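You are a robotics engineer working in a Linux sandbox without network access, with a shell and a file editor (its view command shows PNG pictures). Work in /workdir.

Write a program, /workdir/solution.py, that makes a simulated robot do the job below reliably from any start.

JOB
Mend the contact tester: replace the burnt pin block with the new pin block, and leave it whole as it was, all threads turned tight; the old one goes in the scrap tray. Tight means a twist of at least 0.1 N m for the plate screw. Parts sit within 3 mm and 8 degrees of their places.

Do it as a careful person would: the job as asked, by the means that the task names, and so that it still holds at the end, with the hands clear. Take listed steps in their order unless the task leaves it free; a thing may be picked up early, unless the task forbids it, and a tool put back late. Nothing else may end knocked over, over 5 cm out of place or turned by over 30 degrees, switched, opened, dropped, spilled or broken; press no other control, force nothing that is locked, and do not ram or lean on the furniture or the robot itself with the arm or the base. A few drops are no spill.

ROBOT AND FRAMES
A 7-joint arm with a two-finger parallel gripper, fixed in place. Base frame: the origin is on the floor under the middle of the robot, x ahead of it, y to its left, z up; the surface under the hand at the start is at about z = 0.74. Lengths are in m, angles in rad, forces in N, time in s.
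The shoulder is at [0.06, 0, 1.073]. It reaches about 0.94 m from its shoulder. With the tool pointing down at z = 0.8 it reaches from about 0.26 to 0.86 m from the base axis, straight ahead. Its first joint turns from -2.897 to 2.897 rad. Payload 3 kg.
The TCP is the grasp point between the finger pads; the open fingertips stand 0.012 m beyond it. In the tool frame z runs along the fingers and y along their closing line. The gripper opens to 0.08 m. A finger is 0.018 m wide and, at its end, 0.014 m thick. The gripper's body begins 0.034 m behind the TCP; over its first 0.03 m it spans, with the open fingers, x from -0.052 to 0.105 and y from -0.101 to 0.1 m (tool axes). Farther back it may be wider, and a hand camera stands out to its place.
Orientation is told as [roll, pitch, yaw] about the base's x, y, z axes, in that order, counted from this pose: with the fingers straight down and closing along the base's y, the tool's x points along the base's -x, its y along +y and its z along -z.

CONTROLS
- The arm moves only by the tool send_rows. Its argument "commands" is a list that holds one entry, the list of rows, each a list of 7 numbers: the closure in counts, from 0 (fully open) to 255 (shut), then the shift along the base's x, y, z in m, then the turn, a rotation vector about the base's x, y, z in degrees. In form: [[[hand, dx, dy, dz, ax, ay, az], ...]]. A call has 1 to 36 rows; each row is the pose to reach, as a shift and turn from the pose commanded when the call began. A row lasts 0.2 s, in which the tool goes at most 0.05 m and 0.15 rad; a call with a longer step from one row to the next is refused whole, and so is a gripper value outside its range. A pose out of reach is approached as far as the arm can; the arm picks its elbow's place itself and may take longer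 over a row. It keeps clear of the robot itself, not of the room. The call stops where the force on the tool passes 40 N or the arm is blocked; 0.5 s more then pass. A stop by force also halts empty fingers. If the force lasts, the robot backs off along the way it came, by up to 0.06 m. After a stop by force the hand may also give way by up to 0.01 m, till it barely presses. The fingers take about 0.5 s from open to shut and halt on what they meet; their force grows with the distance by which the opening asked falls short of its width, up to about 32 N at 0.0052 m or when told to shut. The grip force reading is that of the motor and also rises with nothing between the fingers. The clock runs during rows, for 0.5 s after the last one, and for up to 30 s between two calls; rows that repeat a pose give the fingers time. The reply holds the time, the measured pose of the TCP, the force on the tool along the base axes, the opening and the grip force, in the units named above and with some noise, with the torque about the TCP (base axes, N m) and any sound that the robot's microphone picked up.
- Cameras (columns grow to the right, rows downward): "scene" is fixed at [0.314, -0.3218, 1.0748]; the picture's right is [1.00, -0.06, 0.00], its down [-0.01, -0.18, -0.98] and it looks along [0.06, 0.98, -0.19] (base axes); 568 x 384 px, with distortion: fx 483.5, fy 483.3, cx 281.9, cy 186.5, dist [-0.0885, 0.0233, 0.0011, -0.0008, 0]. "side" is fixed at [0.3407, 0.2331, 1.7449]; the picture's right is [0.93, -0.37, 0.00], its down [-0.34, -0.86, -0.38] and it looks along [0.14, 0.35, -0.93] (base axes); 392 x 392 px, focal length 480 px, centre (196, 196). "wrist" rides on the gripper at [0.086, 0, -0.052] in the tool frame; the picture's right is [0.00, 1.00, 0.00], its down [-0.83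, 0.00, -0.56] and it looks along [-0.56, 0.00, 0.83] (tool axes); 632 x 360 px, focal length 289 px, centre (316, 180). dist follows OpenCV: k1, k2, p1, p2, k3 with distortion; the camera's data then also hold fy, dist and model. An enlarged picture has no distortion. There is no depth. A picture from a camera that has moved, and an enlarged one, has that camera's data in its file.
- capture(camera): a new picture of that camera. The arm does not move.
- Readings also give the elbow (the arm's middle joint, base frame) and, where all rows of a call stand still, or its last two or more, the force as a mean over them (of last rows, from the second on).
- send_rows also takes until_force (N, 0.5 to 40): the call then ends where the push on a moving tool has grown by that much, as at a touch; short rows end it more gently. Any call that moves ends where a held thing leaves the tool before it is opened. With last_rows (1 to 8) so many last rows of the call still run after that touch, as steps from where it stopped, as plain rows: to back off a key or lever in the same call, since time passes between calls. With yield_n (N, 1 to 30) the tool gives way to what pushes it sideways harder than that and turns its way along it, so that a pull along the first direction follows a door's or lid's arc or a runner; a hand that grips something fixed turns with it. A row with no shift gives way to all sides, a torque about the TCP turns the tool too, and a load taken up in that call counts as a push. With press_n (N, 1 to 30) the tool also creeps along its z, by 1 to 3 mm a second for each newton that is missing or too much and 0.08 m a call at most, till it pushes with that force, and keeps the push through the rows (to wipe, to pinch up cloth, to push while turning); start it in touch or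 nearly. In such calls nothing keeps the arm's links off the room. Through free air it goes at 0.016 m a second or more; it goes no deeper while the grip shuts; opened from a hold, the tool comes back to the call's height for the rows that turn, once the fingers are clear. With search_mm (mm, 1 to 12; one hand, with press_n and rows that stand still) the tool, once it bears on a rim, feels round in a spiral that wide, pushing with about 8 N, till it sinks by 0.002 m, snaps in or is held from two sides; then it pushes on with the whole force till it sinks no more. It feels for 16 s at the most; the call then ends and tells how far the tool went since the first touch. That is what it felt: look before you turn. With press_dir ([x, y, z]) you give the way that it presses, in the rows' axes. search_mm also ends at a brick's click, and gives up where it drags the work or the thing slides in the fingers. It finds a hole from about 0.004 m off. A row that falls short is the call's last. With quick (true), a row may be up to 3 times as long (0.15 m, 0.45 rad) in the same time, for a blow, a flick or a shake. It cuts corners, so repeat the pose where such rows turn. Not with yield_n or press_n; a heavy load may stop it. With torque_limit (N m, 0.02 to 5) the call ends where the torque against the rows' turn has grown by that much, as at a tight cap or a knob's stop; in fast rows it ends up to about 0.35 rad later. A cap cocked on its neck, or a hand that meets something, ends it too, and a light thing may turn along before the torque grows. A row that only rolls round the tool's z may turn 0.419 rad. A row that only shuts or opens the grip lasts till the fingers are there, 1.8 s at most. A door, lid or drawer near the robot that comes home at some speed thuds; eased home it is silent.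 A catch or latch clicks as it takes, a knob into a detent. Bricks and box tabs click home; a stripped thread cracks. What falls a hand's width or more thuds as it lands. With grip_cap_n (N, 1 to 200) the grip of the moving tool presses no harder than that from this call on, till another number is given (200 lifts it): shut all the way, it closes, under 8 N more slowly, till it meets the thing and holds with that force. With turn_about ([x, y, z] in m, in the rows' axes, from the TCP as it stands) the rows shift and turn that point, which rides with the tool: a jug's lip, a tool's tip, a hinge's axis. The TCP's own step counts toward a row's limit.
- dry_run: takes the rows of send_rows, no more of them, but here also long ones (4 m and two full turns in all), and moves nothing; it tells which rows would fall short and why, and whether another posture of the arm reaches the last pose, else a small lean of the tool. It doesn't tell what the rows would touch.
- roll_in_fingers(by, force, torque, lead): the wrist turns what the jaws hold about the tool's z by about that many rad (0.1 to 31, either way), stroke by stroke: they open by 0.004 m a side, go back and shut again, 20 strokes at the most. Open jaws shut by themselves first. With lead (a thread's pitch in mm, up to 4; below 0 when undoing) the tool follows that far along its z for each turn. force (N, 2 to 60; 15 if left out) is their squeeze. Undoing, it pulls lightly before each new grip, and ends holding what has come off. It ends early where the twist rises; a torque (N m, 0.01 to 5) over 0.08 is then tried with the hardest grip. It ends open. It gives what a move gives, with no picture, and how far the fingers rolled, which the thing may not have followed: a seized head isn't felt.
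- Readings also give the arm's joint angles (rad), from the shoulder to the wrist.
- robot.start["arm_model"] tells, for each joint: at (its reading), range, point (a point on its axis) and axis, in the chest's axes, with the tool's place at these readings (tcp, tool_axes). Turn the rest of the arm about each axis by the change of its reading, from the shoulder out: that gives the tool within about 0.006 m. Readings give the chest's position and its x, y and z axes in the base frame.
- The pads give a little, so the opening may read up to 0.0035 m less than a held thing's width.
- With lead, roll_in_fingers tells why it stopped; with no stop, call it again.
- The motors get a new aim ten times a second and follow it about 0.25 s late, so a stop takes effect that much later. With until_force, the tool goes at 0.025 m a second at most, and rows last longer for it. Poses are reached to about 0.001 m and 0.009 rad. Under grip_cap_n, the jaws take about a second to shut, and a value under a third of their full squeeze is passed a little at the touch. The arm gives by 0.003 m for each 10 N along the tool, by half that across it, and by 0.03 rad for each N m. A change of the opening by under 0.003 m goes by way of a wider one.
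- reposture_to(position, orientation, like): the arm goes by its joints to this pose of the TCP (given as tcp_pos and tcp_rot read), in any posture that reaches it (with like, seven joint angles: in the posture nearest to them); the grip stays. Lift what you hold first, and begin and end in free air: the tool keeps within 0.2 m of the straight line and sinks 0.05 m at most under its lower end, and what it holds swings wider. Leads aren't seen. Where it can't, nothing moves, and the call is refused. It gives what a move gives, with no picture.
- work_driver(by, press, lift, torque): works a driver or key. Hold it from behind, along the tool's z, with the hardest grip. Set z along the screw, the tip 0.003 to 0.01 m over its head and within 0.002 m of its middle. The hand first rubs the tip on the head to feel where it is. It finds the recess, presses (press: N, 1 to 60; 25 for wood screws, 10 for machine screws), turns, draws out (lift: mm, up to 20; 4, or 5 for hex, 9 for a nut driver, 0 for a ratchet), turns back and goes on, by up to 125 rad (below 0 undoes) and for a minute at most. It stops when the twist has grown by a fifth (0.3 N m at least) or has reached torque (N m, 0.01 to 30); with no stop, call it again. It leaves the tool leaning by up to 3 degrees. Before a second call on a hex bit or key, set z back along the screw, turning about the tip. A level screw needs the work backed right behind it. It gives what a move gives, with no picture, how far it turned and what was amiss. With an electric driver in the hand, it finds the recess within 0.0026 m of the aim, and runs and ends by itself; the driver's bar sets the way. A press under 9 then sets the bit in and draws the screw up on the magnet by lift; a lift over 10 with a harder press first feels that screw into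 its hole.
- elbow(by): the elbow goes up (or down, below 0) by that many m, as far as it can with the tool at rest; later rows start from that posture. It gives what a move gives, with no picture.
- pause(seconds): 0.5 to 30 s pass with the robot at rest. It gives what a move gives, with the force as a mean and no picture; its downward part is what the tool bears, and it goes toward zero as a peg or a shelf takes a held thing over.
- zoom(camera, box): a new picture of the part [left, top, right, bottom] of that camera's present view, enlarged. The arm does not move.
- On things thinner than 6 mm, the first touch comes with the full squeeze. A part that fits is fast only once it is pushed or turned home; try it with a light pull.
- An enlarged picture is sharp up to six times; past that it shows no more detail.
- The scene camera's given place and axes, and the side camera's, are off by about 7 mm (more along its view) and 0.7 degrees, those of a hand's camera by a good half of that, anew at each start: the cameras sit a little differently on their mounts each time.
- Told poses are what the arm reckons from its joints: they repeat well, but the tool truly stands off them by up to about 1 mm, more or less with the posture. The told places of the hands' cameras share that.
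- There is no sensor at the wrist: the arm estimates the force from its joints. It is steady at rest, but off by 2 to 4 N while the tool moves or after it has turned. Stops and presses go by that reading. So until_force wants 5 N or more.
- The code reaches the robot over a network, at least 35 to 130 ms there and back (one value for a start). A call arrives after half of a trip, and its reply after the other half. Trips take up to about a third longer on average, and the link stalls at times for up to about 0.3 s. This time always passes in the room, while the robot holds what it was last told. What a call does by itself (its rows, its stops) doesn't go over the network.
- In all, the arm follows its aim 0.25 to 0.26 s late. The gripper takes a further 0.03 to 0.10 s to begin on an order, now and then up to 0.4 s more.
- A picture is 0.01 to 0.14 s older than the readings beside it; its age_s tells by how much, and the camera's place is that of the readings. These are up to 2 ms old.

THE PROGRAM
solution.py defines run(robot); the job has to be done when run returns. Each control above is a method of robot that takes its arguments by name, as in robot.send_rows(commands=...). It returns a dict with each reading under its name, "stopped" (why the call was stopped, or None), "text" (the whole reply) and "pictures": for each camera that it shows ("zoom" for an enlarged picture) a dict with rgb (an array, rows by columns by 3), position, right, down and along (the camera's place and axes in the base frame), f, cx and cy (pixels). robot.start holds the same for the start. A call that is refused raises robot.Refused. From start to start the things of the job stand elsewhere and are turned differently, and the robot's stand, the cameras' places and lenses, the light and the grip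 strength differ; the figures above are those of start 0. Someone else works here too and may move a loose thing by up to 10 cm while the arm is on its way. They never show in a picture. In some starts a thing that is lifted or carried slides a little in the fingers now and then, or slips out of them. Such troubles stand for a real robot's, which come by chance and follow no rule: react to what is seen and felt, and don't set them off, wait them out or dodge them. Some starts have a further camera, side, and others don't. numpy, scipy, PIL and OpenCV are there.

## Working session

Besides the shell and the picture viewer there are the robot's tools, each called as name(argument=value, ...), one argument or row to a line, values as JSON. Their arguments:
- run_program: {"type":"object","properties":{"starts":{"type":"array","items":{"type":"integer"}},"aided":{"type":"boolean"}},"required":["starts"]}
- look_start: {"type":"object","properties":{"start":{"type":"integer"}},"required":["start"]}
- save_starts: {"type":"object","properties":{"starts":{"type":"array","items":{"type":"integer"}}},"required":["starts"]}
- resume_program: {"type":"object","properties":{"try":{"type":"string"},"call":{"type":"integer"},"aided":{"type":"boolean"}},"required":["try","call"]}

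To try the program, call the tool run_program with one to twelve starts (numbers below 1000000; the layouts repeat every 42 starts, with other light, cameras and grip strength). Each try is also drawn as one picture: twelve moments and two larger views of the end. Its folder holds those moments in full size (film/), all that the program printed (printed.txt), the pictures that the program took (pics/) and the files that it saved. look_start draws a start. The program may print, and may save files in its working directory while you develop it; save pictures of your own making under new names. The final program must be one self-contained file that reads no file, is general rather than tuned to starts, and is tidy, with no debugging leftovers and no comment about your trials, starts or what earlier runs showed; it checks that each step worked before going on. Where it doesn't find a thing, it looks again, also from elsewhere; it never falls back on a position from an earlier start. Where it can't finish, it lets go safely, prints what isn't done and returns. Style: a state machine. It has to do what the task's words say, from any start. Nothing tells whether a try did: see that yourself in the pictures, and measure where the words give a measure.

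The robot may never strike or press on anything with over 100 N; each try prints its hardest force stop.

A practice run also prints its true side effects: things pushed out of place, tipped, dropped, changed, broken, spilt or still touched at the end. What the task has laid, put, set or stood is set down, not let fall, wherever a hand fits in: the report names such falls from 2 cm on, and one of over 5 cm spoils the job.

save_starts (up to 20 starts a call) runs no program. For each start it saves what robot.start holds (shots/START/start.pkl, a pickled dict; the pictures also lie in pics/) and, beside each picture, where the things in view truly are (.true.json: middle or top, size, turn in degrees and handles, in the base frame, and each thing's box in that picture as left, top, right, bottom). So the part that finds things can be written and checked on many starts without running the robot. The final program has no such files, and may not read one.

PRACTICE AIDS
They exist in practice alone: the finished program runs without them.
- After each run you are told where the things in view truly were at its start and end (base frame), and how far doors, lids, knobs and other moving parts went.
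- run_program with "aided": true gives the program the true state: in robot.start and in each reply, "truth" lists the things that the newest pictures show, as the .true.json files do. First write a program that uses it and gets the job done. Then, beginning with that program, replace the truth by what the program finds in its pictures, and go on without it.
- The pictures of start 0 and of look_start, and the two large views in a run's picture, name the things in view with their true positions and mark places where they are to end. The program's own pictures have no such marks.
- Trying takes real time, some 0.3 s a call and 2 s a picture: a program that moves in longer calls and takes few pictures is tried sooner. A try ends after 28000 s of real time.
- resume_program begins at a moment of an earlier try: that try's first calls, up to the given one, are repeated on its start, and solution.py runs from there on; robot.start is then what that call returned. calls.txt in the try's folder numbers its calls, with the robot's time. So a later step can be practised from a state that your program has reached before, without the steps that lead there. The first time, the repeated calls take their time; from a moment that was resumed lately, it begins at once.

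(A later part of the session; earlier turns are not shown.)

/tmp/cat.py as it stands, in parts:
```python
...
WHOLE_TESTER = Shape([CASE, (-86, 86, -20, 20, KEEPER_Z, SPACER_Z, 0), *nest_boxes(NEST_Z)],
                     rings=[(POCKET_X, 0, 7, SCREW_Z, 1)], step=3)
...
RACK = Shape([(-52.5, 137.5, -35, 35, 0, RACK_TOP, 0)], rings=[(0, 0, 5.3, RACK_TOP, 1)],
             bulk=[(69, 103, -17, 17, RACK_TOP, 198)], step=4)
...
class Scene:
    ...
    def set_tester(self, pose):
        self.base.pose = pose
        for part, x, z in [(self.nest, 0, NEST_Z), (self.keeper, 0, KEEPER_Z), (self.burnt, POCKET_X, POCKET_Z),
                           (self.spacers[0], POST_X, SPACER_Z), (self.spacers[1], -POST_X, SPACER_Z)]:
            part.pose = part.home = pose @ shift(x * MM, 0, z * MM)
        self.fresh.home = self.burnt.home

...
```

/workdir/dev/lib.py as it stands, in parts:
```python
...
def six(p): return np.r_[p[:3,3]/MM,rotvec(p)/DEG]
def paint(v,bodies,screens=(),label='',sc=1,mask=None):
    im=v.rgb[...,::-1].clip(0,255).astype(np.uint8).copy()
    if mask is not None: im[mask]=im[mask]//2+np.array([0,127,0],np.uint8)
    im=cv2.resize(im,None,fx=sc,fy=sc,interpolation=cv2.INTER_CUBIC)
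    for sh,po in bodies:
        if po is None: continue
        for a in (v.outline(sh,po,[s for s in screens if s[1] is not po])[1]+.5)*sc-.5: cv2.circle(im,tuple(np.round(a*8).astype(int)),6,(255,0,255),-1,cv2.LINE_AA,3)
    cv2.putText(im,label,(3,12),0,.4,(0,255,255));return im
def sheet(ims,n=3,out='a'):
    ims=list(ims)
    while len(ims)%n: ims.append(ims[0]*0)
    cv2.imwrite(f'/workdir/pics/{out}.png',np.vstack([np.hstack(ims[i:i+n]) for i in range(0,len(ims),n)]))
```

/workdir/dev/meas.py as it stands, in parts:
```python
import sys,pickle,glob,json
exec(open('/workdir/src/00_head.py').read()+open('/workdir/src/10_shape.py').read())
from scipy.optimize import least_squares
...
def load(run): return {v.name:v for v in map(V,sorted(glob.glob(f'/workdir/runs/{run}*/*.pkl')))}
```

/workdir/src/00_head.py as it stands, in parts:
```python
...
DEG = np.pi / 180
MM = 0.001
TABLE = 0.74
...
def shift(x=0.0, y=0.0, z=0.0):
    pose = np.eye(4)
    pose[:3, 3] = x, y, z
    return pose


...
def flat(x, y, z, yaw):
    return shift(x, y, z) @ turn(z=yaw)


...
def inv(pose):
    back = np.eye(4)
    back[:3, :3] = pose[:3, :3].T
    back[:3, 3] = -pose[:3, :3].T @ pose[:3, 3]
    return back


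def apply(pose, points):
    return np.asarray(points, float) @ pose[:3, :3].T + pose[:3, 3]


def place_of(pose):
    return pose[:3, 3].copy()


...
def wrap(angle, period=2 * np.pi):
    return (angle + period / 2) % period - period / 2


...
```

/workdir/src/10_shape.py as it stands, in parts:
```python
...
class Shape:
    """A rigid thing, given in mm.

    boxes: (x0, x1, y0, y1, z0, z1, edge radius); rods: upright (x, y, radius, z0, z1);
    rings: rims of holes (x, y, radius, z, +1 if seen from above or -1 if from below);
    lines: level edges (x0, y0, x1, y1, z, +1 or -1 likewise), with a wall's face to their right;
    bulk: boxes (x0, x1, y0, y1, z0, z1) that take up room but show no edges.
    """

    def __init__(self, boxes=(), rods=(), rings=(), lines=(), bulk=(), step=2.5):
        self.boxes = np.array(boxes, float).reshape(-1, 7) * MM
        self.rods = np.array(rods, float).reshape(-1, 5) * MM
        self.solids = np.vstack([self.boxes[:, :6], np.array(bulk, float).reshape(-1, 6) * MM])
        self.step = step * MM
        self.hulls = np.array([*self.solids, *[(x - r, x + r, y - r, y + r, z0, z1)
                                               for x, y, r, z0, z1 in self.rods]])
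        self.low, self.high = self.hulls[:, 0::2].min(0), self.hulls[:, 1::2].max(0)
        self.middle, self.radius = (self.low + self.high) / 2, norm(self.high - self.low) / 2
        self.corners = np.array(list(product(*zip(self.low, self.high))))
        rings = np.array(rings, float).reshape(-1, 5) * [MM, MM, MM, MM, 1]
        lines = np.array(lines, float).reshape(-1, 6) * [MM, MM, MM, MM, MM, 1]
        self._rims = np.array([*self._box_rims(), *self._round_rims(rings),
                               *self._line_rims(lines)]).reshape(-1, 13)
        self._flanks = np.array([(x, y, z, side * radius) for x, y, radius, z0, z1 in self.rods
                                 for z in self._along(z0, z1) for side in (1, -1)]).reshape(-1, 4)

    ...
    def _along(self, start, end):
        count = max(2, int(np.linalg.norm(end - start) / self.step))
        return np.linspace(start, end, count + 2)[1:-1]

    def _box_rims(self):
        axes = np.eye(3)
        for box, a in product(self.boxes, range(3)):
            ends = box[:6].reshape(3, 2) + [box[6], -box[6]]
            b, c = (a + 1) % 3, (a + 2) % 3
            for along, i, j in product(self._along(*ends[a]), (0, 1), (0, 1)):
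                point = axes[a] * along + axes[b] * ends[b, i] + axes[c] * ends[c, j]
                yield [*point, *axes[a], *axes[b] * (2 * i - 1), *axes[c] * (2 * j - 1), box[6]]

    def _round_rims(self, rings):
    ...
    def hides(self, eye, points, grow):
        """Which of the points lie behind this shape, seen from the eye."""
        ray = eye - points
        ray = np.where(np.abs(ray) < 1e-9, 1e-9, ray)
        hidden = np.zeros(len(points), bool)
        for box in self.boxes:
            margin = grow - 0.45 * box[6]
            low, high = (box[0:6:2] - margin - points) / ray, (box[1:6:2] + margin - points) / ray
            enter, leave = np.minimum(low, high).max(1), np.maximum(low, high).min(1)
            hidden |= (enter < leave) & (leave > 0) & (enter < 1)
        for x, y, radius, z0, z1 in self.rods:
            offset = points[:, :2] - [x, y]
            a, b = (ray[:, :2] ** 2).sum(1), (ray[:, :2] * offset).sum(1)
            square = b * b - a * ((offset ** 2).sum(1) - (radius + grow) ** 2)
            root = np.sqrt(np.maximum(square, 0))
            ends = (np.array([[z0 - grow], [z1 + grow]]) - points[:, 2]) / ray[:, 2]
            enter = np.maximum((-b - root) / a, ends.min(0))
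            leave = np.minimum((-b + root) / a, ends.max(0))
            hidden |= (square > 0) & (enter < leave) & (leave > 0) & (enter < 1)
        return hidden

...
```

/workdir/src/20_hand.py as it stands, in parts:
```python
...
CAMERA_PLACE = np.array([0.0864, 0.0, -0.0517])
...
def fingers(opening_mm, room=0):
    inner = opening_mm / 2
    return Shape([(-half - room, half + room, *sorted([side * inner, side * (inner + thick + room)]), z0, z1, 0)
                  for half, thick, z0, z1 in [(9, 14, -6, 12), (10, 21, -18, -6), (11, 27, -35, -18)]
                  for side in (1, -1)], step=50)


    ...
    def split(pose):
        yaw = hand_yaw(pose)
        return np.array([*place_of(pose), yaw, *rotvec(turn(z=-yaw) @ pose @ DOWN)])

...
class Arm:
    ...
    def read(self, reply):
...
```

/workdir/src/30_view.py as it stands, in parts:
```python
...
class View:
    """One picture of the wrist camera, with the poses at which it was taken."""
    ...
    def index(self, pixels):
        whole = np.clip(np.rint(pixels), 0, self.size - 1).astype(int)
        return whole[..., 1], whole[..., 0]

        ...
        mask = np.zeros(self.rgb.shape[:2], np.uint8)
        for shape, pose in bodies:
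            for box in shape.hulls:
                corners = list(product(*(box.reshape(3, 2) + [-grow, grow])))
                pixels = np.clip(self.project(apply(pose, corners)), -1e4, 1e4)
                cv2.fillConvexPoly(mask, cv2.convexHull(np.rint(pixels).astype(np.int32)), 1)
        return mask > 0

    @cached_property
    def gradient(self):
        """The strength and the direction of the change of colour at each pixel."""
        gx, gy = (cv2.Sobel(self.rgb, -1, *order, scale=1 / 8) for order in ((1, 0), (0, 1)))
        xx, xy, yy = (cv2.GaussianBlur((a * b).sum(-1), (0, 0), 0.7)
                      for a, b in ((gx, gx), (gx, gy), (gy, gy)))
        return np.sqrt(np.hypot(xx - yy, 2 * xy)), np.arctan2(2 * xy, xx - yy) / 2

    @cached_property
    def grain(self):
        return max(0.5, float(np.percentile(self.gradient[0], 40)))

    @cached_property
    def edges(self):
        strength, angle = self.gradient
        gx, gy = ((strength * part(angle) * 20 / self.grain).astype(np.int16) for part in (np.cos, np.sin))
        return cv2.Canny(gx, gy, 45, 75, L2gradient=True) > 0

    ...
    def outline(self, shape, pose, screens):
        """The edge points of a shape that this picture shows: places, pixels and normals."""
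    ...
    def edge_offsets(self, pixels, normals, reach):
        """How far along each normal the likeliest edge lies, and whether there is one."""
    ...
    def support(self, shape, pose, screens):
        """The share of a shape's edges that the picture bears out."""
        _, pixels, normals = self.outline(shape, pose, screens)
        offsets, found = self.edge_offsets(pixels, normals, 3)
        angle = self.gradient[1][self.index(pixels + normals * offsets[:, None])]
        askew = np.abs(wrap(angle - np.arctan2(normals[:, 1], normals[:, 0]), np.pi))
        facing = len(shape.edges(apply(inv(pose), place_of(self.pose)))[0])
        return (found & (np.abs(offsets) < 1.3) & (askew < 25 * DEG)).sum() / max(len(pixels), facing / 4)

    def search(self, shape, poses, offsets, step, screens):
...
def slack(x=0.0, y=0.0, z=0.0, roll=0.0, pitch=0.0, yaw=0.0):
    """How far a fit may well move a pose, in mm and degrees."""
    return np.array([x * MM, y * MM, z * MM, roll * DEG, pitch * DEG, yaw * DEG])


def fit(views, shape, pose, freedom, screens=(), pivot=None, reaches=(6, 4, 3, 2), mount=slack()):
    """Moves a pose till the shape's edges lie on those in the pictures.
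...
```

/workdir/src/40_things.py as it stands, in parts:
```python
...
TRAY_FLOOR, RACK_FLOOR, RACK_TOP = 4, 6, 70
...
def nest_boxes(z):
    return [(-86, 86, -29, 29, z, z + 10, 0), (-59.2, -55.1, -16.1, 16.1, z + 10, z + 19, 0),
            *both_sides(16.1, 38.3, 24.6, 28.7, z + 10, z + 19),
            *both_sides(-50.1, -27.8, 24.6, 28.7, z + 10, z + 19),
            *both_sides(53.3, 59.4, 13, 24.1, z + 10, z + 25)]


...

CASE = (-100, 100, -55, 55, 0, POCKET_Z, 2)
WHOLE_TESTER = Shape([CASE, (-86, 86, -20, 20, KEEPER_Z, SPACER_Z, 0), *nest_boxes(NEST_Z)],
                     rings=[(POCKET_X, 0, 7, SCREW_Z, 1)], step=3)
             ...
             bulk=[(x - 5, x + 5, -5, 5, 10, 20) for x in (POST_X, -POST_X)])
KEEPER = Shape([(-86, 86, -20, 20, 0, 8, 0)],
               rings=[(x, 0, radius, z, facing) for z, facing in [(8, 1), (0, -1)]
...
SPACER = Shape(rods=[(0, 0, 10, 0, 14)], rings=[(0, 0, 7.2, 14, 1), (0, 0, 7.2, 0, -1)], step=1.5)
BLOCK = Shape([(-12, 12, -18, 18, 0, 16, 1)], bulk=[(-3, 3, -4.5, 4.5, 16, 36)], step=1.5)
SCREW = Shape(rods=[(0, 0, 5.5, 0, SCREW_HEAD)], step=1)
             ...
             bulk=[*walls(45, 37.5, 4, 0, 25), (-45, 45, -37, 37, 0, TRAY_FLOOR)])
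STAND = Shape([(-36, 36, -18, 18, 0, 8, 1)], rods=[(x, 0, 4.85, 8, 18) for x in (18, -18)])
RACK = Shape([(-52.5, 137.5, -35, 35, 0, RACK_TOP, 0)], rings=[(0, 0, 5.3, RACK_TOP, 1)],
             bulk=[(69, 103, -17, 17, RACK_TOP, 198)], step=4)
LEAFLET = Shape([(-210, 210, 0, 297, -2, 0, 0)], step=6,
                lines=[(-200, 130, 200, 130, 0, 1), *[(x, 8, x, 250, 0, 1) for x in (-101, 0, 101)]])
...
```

View /workdir/pics/a.png

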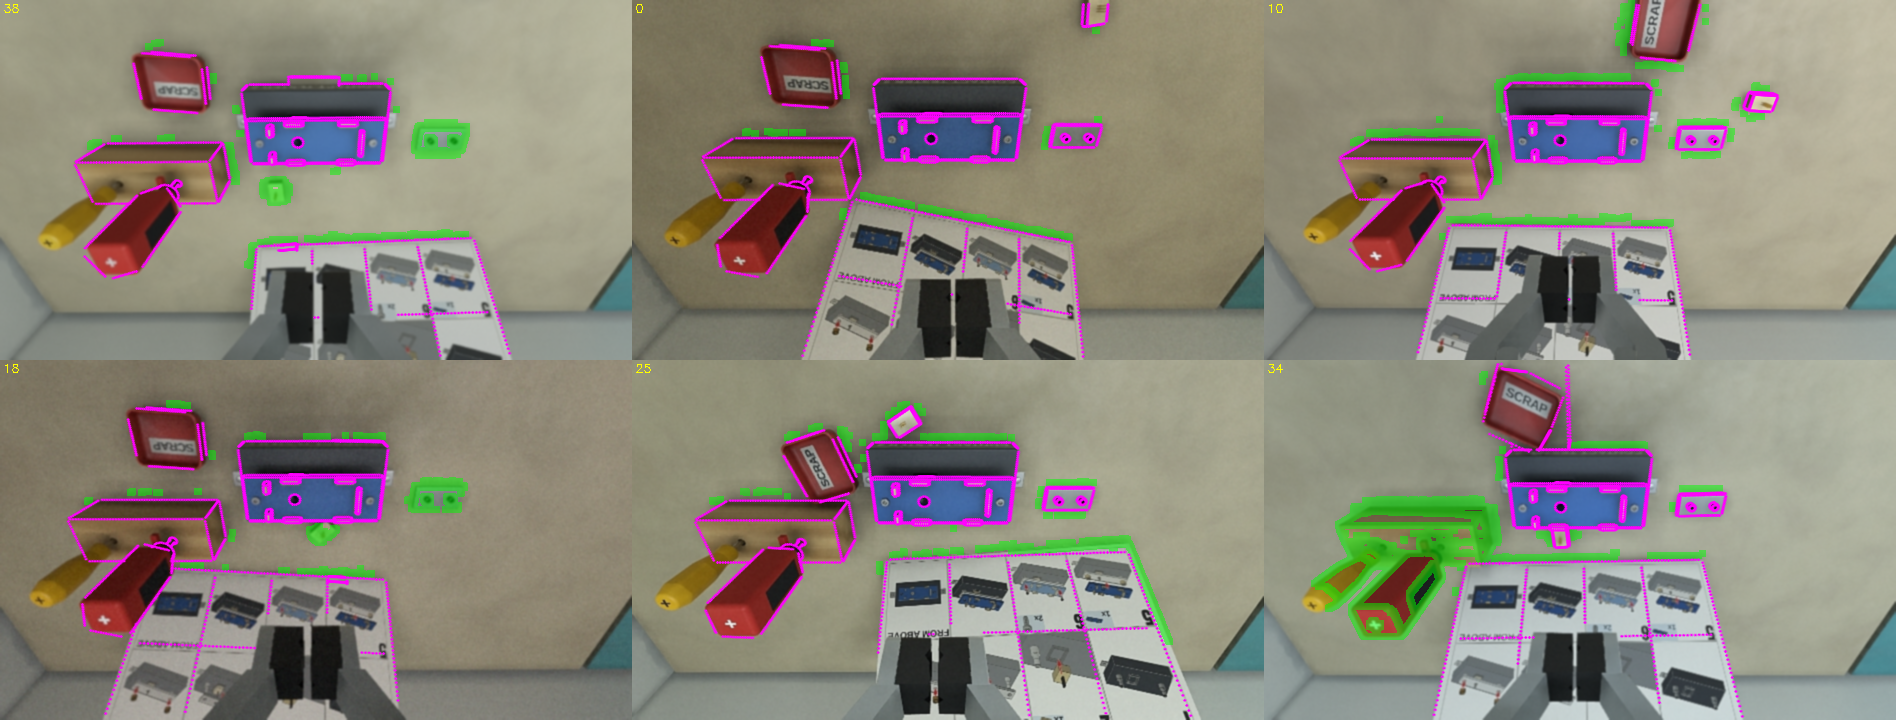

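```bash
cd /workdir; python - <<'EOF'
s=open('src/10_shape.py').read()
s=s.replace('''        hidden = np.zeros(len(points), bool)
        for box in self.boxes:
            margin = grow - 0.45 * box[6]
            low, high = (box[0:6:2] - margin - points) / ray, (box[1:6:2] + margin - points) / ray
            enter, leave = np.minimum(low, high).max(1), np.maximum(low, high).min(1)
            hidden |= (enter < leave) & (leave > 0) & (enter < 1)
''','''
        def crosses(low, high):
            one, two = (low - points) / ray, (high - points) / ray
            enter, leave = np.minimum(one, two).max(1), np.maximum(one, two).min(1)
            return (enter < leave) & (leave > 0) & (enter < 1)

        hidden = np.zeros(len(points), bool)
        if not crosses(self.low - grow, self.high + grow).any():
            return hidden
        for box in self.boxes:
            margin = grow - 0.45 * box[6]
            hidden |= crosses(box[0:6:2] - margin, box[1:6:2] + margin)
''')
open('src/10_shape.py','w').write(s)
s=open('src/30_view.py').read()
s=s.replace('''    @cached_property
    def edges(self):''','''    @cached_property
    def crispness(self):
        """How far the gradient stands out from that round it; the edges of shadows hardly do."""
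        return self.gradient[0] - cv2.GaussianBlur(self.gradient[0], (0, 0), 2)

    @cached_property
    def edges(self):''').replace("return cv2.Canny(gx, gy, 45, 75, L2gradient=True) > 0","return (cv2.Canny(gx, gy, 45, 75, L2gradient=True) > 0) & (self.crispness > 0.6 * self.grain)")
s=s.replace('''        angle = self.gradient[1][self.index(pixels + normals * offsets[:, None])]
        askew = np.abs(wrap(angle - np.arctan2(normals[:, 1], normals[:, 0]), np.pi))
        facing = len(shape.edges(apply(inv(pose), place_of(self.pose)))[0])
        return (found & (np.abs(offsets) < 1.3) & (askew < 25 * DEG)).sum() / max(len(pixels), facing / 4)
''','''        at = self.index(pixels + normals * offsets[:, None])
        askew = np.abs(wrap(self.gradient[1][at] - np.arctan2(normals[:, 1], normals[:, 0]), np.pi))
        found &= (np.abs(offsets) < 1.3) & (askew < 25 * DEG) & (self.crispness[at] > 0.3 * self.grain)
        facing = len(shape.edges(apply(inv(pose), place_of(self.pose)))[0])
        return found.sum() / max(0.9 * len(pixels) + 0.1 * facing, facing / 3)
''')
open('src/30_view.py','w').write(s)
EOF
cd dev; cat >> lib.py <<'EOF'
MO=np.eye(4);MO[:3]=np.c_[(0,1,0),(-.8269,0,-.5624),(-.5624,0,.8269),CAMERA_PLACE]
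def old(run,name,mount=np.eye(4),opening=.08):
    d=pickle.load(open(glob.glob(f'/workdir/runs/{run}*/{name}.pkl')[0],'rb'))
    v=View(d,mount,np.array([.07,.2]),np.eye(4),opening); v.tool=v.told@inv(MO); v.T=flat(*d['c'][:2],TABLE,-45*DEG); v.name=name; v.truth=d['truth']; return v
def oldcal(run):
    vs=[old(run,f'cal{i}') for i in range(5)]+[old(run,'over0')]+([old(run,'t0')] if run=='004' else [])
    T=fit(vs,WHOLE_TESTER,vs[0].T,slack(5,5,.3,0,0,2),mount=slack(5,5,5,.6,.6,.6),reaches=(24,16,10,6,3,2,2))
    return inv(vs[0].told)@vs[0].pose,T
def misfit(vs,sh,P,scr=()):
    o=[]
    for v in vs:
        _,px,n=v.outline(sh,P,scr);a,f=v.edge_offsets(px,n,4);o.append(np.where(f,a,3))
    o=np.concatenate(o);return np.mean(o**2/(1+o**2))
EOF
cat > t5.py <<'EOF'
from lib import *
from scipy.optimize import minimize
mount,T=oldcal('004');print(six(mount))
vs=[old('004',k,mount) for k in 'd0 d1 d2 d3 d4 d5 d2w d3w d4w d5w'.split()]
def mk(p): return Shape([(-p[0],p[0],-p[1],p[1],p[2],p[3],p[4])],rods=[(0,0,p[5],p[6],112),(0,0,p[7],60,p[8])])
p=np.array([20.6,20.6,112,220,5,14.5,94,3.25,86]);P=T@shift(.2025,.07,.006);scr=[(RACK,T@shift(.2025,.07,0))]
for it in range(5):
    P=fit(vs,mk(p),P,slack(3,3,0,2,2,3),scr)
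    for i in range(len(p)):
        c=[p+np.eye(len(p))[i]*e*.7**it for e in(-2,-1,-.5,0,.5,1,2)];m=[misfit(vs,mk(q),P,scr) for q in c];p=c[np.argmin(m)]
    print(p,min(m),six(inv(T)@P))
sheet([paint(v,[(mk(p),P)],scr) for v in vs[:6]])
EOF
python t5.py
```

```text
[ 0.1  -2.58 -1.79 -0.24 -0.02 -0.33]
[ 20.6   20.6  112.   220.     5.    14.5   94.     3.25  84.  ] 0.28775181009290357 [202.45  70.     6.     0.44   0.05  -0.32]
[ 20.6   20.6  112.35 220.     5.    14.5   94.     3.25  84.  ] 0.2866372214552407 [202.42  70.     6.     0.44   0.06  -0.31]
[ 20.6   20.6  112.35 220.     5.    14.5   94.     3.25  84.25] 0.28367151344724745 [202.39  70.05   6.     0.47   0.06  -0.25]
[ 20.77  20.43 112.18 219.83   5.17  14.33  94.     3.25  84.25] 0.2745035534384791 [202.38  70.08   6.     0.48   0.07  -0.26]
[ 20.77  20.43 112.06 219.95   5.17  14.33  93.88   3.25  84.37] 0.26722827468199384 [202.41  69.84   6.     0.4    0.07  -0.5 ]
```

View /workdir/pics/a.png

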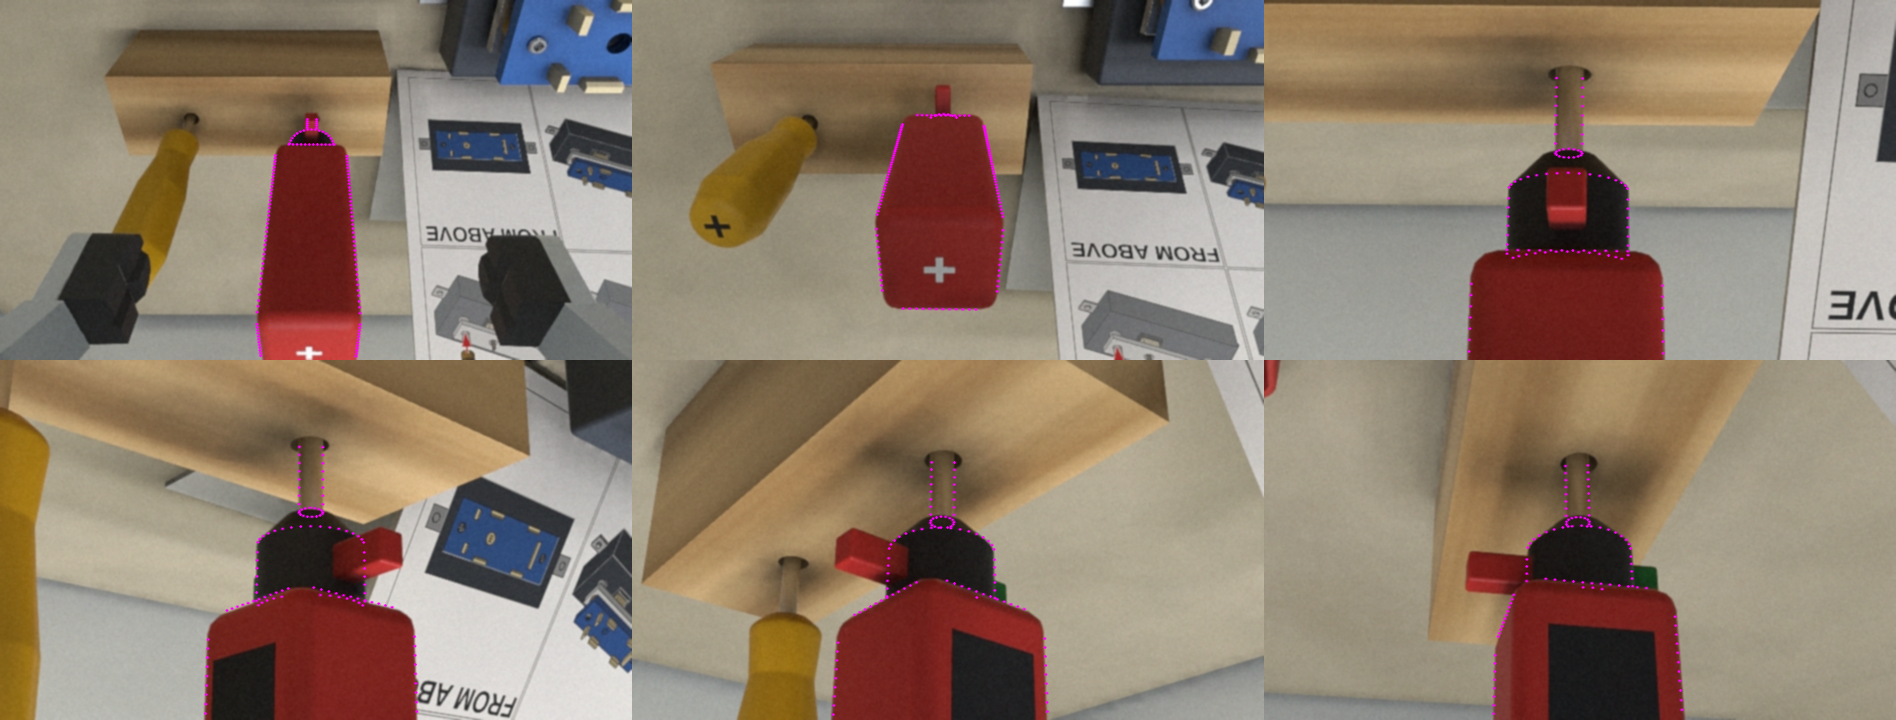

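```bash
cd /workdir; python - <<'EOF'
s=open('src/10_shape.py').read()
s=s.replace('''    boxes: (x0, x1, y0, y1, z0, z1, edge radius); rods: upright (x, y, radius, z0, z1);
''','''    boxes: (x0, x1, y0, y1, z0, z1), then the radii of the level and the upright edges, if any;
    rods: upright (x, y, radius, z0, z1);
''')
s=s.replace("self.boxes = np.array(boxes, float).reshape(-1, 7) * MM","self.boxes = np.array([(*box, 0, 0)[:8] for box in boxes], float).reshape(-1, 8) * MM")
s=s.replace('''            ends = box[:6].reshape(3, 2) + [box[6], -box[6]]
            b, c = (a + 1) % 3, (a + 2) % 3
            for along, i, j in product(self._along(*ends[a]), (0, 1), (0, 1)):
                point = axes[a] * along + axes[b] * ends[b, i] + axes[c] * ends[c, j]
                yield [*point, *axes[a], *axes[b] * (2 * i - 1), *axes[c] * (2 * j - 1), box[6]]
''','''            radius, corner = box[6:] if a < 2 else box[:5:-1]
            ends = box[:6].reshape(3, 2) + np.outer(np.where(axes[a], corner, radius), [1, -1])
            b, c = (a + 1) % 3, (a + 2) % 3
            for along, i, j in product(self._along(*ends[a]), (0, 1), (0, 1)):
                point = axes[a] * along + axes[b] * ends[b, i] + axes[c] * ends[c, j]
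                yield [*point, *axes[a], *axes[b] * (2 * i - 1), *axes[c] * (2 * j - 1), radius]
''').replace("margin = grow - 0.45 * box[6]","margin = grow - 0.45 * box[7]")
open('src/10_shape.py','w').write(s)
s=open('src/40_things.py').read()
s=s.replace("z0, z1, 0)","z0, z1)").replace("z + 10, 0)","z + 10)").replace("z + 19, 0)","z + 19)").replace("POCKET_Z, 2)","POCKET_Z, 2, 2)").replace("SPACER_Z, 0)","SPACER_Z)").replace("0, 8, 0)","0, 8)").replace("0, 16, 1)","0, 16, 1, 1)").replace("18, 0, 8, 1)","18, 0, 8, 1, 1)").replace("0, RACK_TOP, 0)","0, RACK_TOP)").replace("-2, 0, 0)","-2, 0)").replace("220, 4)","220, 4, 7)")
open('src/40_things.py','w').write(s)
s=open('src/20_hand.py').read().replace("z0, z1, 0)","z0, z1)")
open('src/20_hand.py','w').write(s)
EOF
cd dev; cat > t5.py <<'EOF'
from lib import *
mount,T=oldcal('004');m2,T2=oldcal('012')
G=[[[old('004',k,mount) for k in 'd0 d1 d2 d3 d4 d5 d2w d3w d4w d5w'.split()],T@shift(.2025,.07,.006),[(RACK,T@shift(.2025,.07,0))]],
   [[old('012','d0',m2)],T2@shift(.2025,.07,.006),[(RACK,T2@shift(.2025,.07,0))]]]
def mk(p): return Shape([(-p[0],p[0],-p[1],p[1],p[2],p[3],p[4],p[5])],rods=[(0,0,p[6],94,112),(0,0,3.25,60,84)])
for r in (4,6,7,8,10):
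  p=np.array([20.6,20.6,112,220,4,r,14.4])
  for it in range(4):
    for g in G: g[1]=fit(g[0],mk(p),g[1],slack(3,3,.2,2,2,3),g[2],reaches=(6,3,2))
    for i in (0,1,2,3,4):
        c=[p+np.eye(len(p))[i]*e*.6**it for e in(-1,-.4,0,.4,1)];m=[misfit(G[0][0],mk(q),*G[0][1:]) for q in c];p=c[np.argmin(m)]
  print(p,round(min(m),3),six(inv(T)@G[0][1]),six(inv(T2)@G[1][1]))
EOF
python t5.py
```

```text
[ 20.6   20.2  112.31 219.69   4.39   4.    14.4 ] 0.274 [202.37  69.85   6.12   0.41   0.08  -0.49] [203.02  70.22   6.22  -0.31   0.31   0.94]
[ 20.86  20.74 112.77 219.83   4.58   6.    14.4 ] 0.292 [202.39  70.     5.89   0.45   0.06  -0.3 ] [202.98  69.22   6.04  -0.87   0.35   0.69]
[ 20.98  21.09 112.91 219.69   4.42   7.    14.4 ] 0.313 [202.39  69.94   5.92   0.43   0.06  -0.39] [202.98  69.19   6.11  -0.91   0.38   0.32]
[ 21.22  21.43 112.91 219.6    4.47   8.    14.4 ] 0.33 [202.29  69.97   5.96   0.43   0.12  -0.43] [202.93  66.91   6.04  -2.12   0.42   0.07]
[ 21.2   20.09 112.4  219.75   5.6   10.    14.4 ] 0.418 [202.37  71.91   6.05   1.78   0.04  -0.39] [203.17  71.04   6.43   0.33   0.34   0.1 ]
```

```bash
cd /workdir && ls && wc -l src/*.py dev/*.py
```

```text
dev
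mont.py
pics
runs
shots
solution.py
src
start0
summ.py
  111 src/00_head.py
  136 src/10_shape.py
  119 src/20_hand.py
  200 src/30_view.py
   96 src/40_things.py
  101 src/50_scene.py
   28 dev/collect1.py
   33 dev/lib.py
   21 dev/m1.py
   31 dev/m2.py
   26 dev/m3.py
   37 dev/m4.py
   72 dev/meas.py
   29 dev/t1.py
   16 dev/t2.py
   18 dev/t3.py
   20 dev/t4.py
   12 dev/t5.py
   54 dev/xlib.py
 1160 total
```

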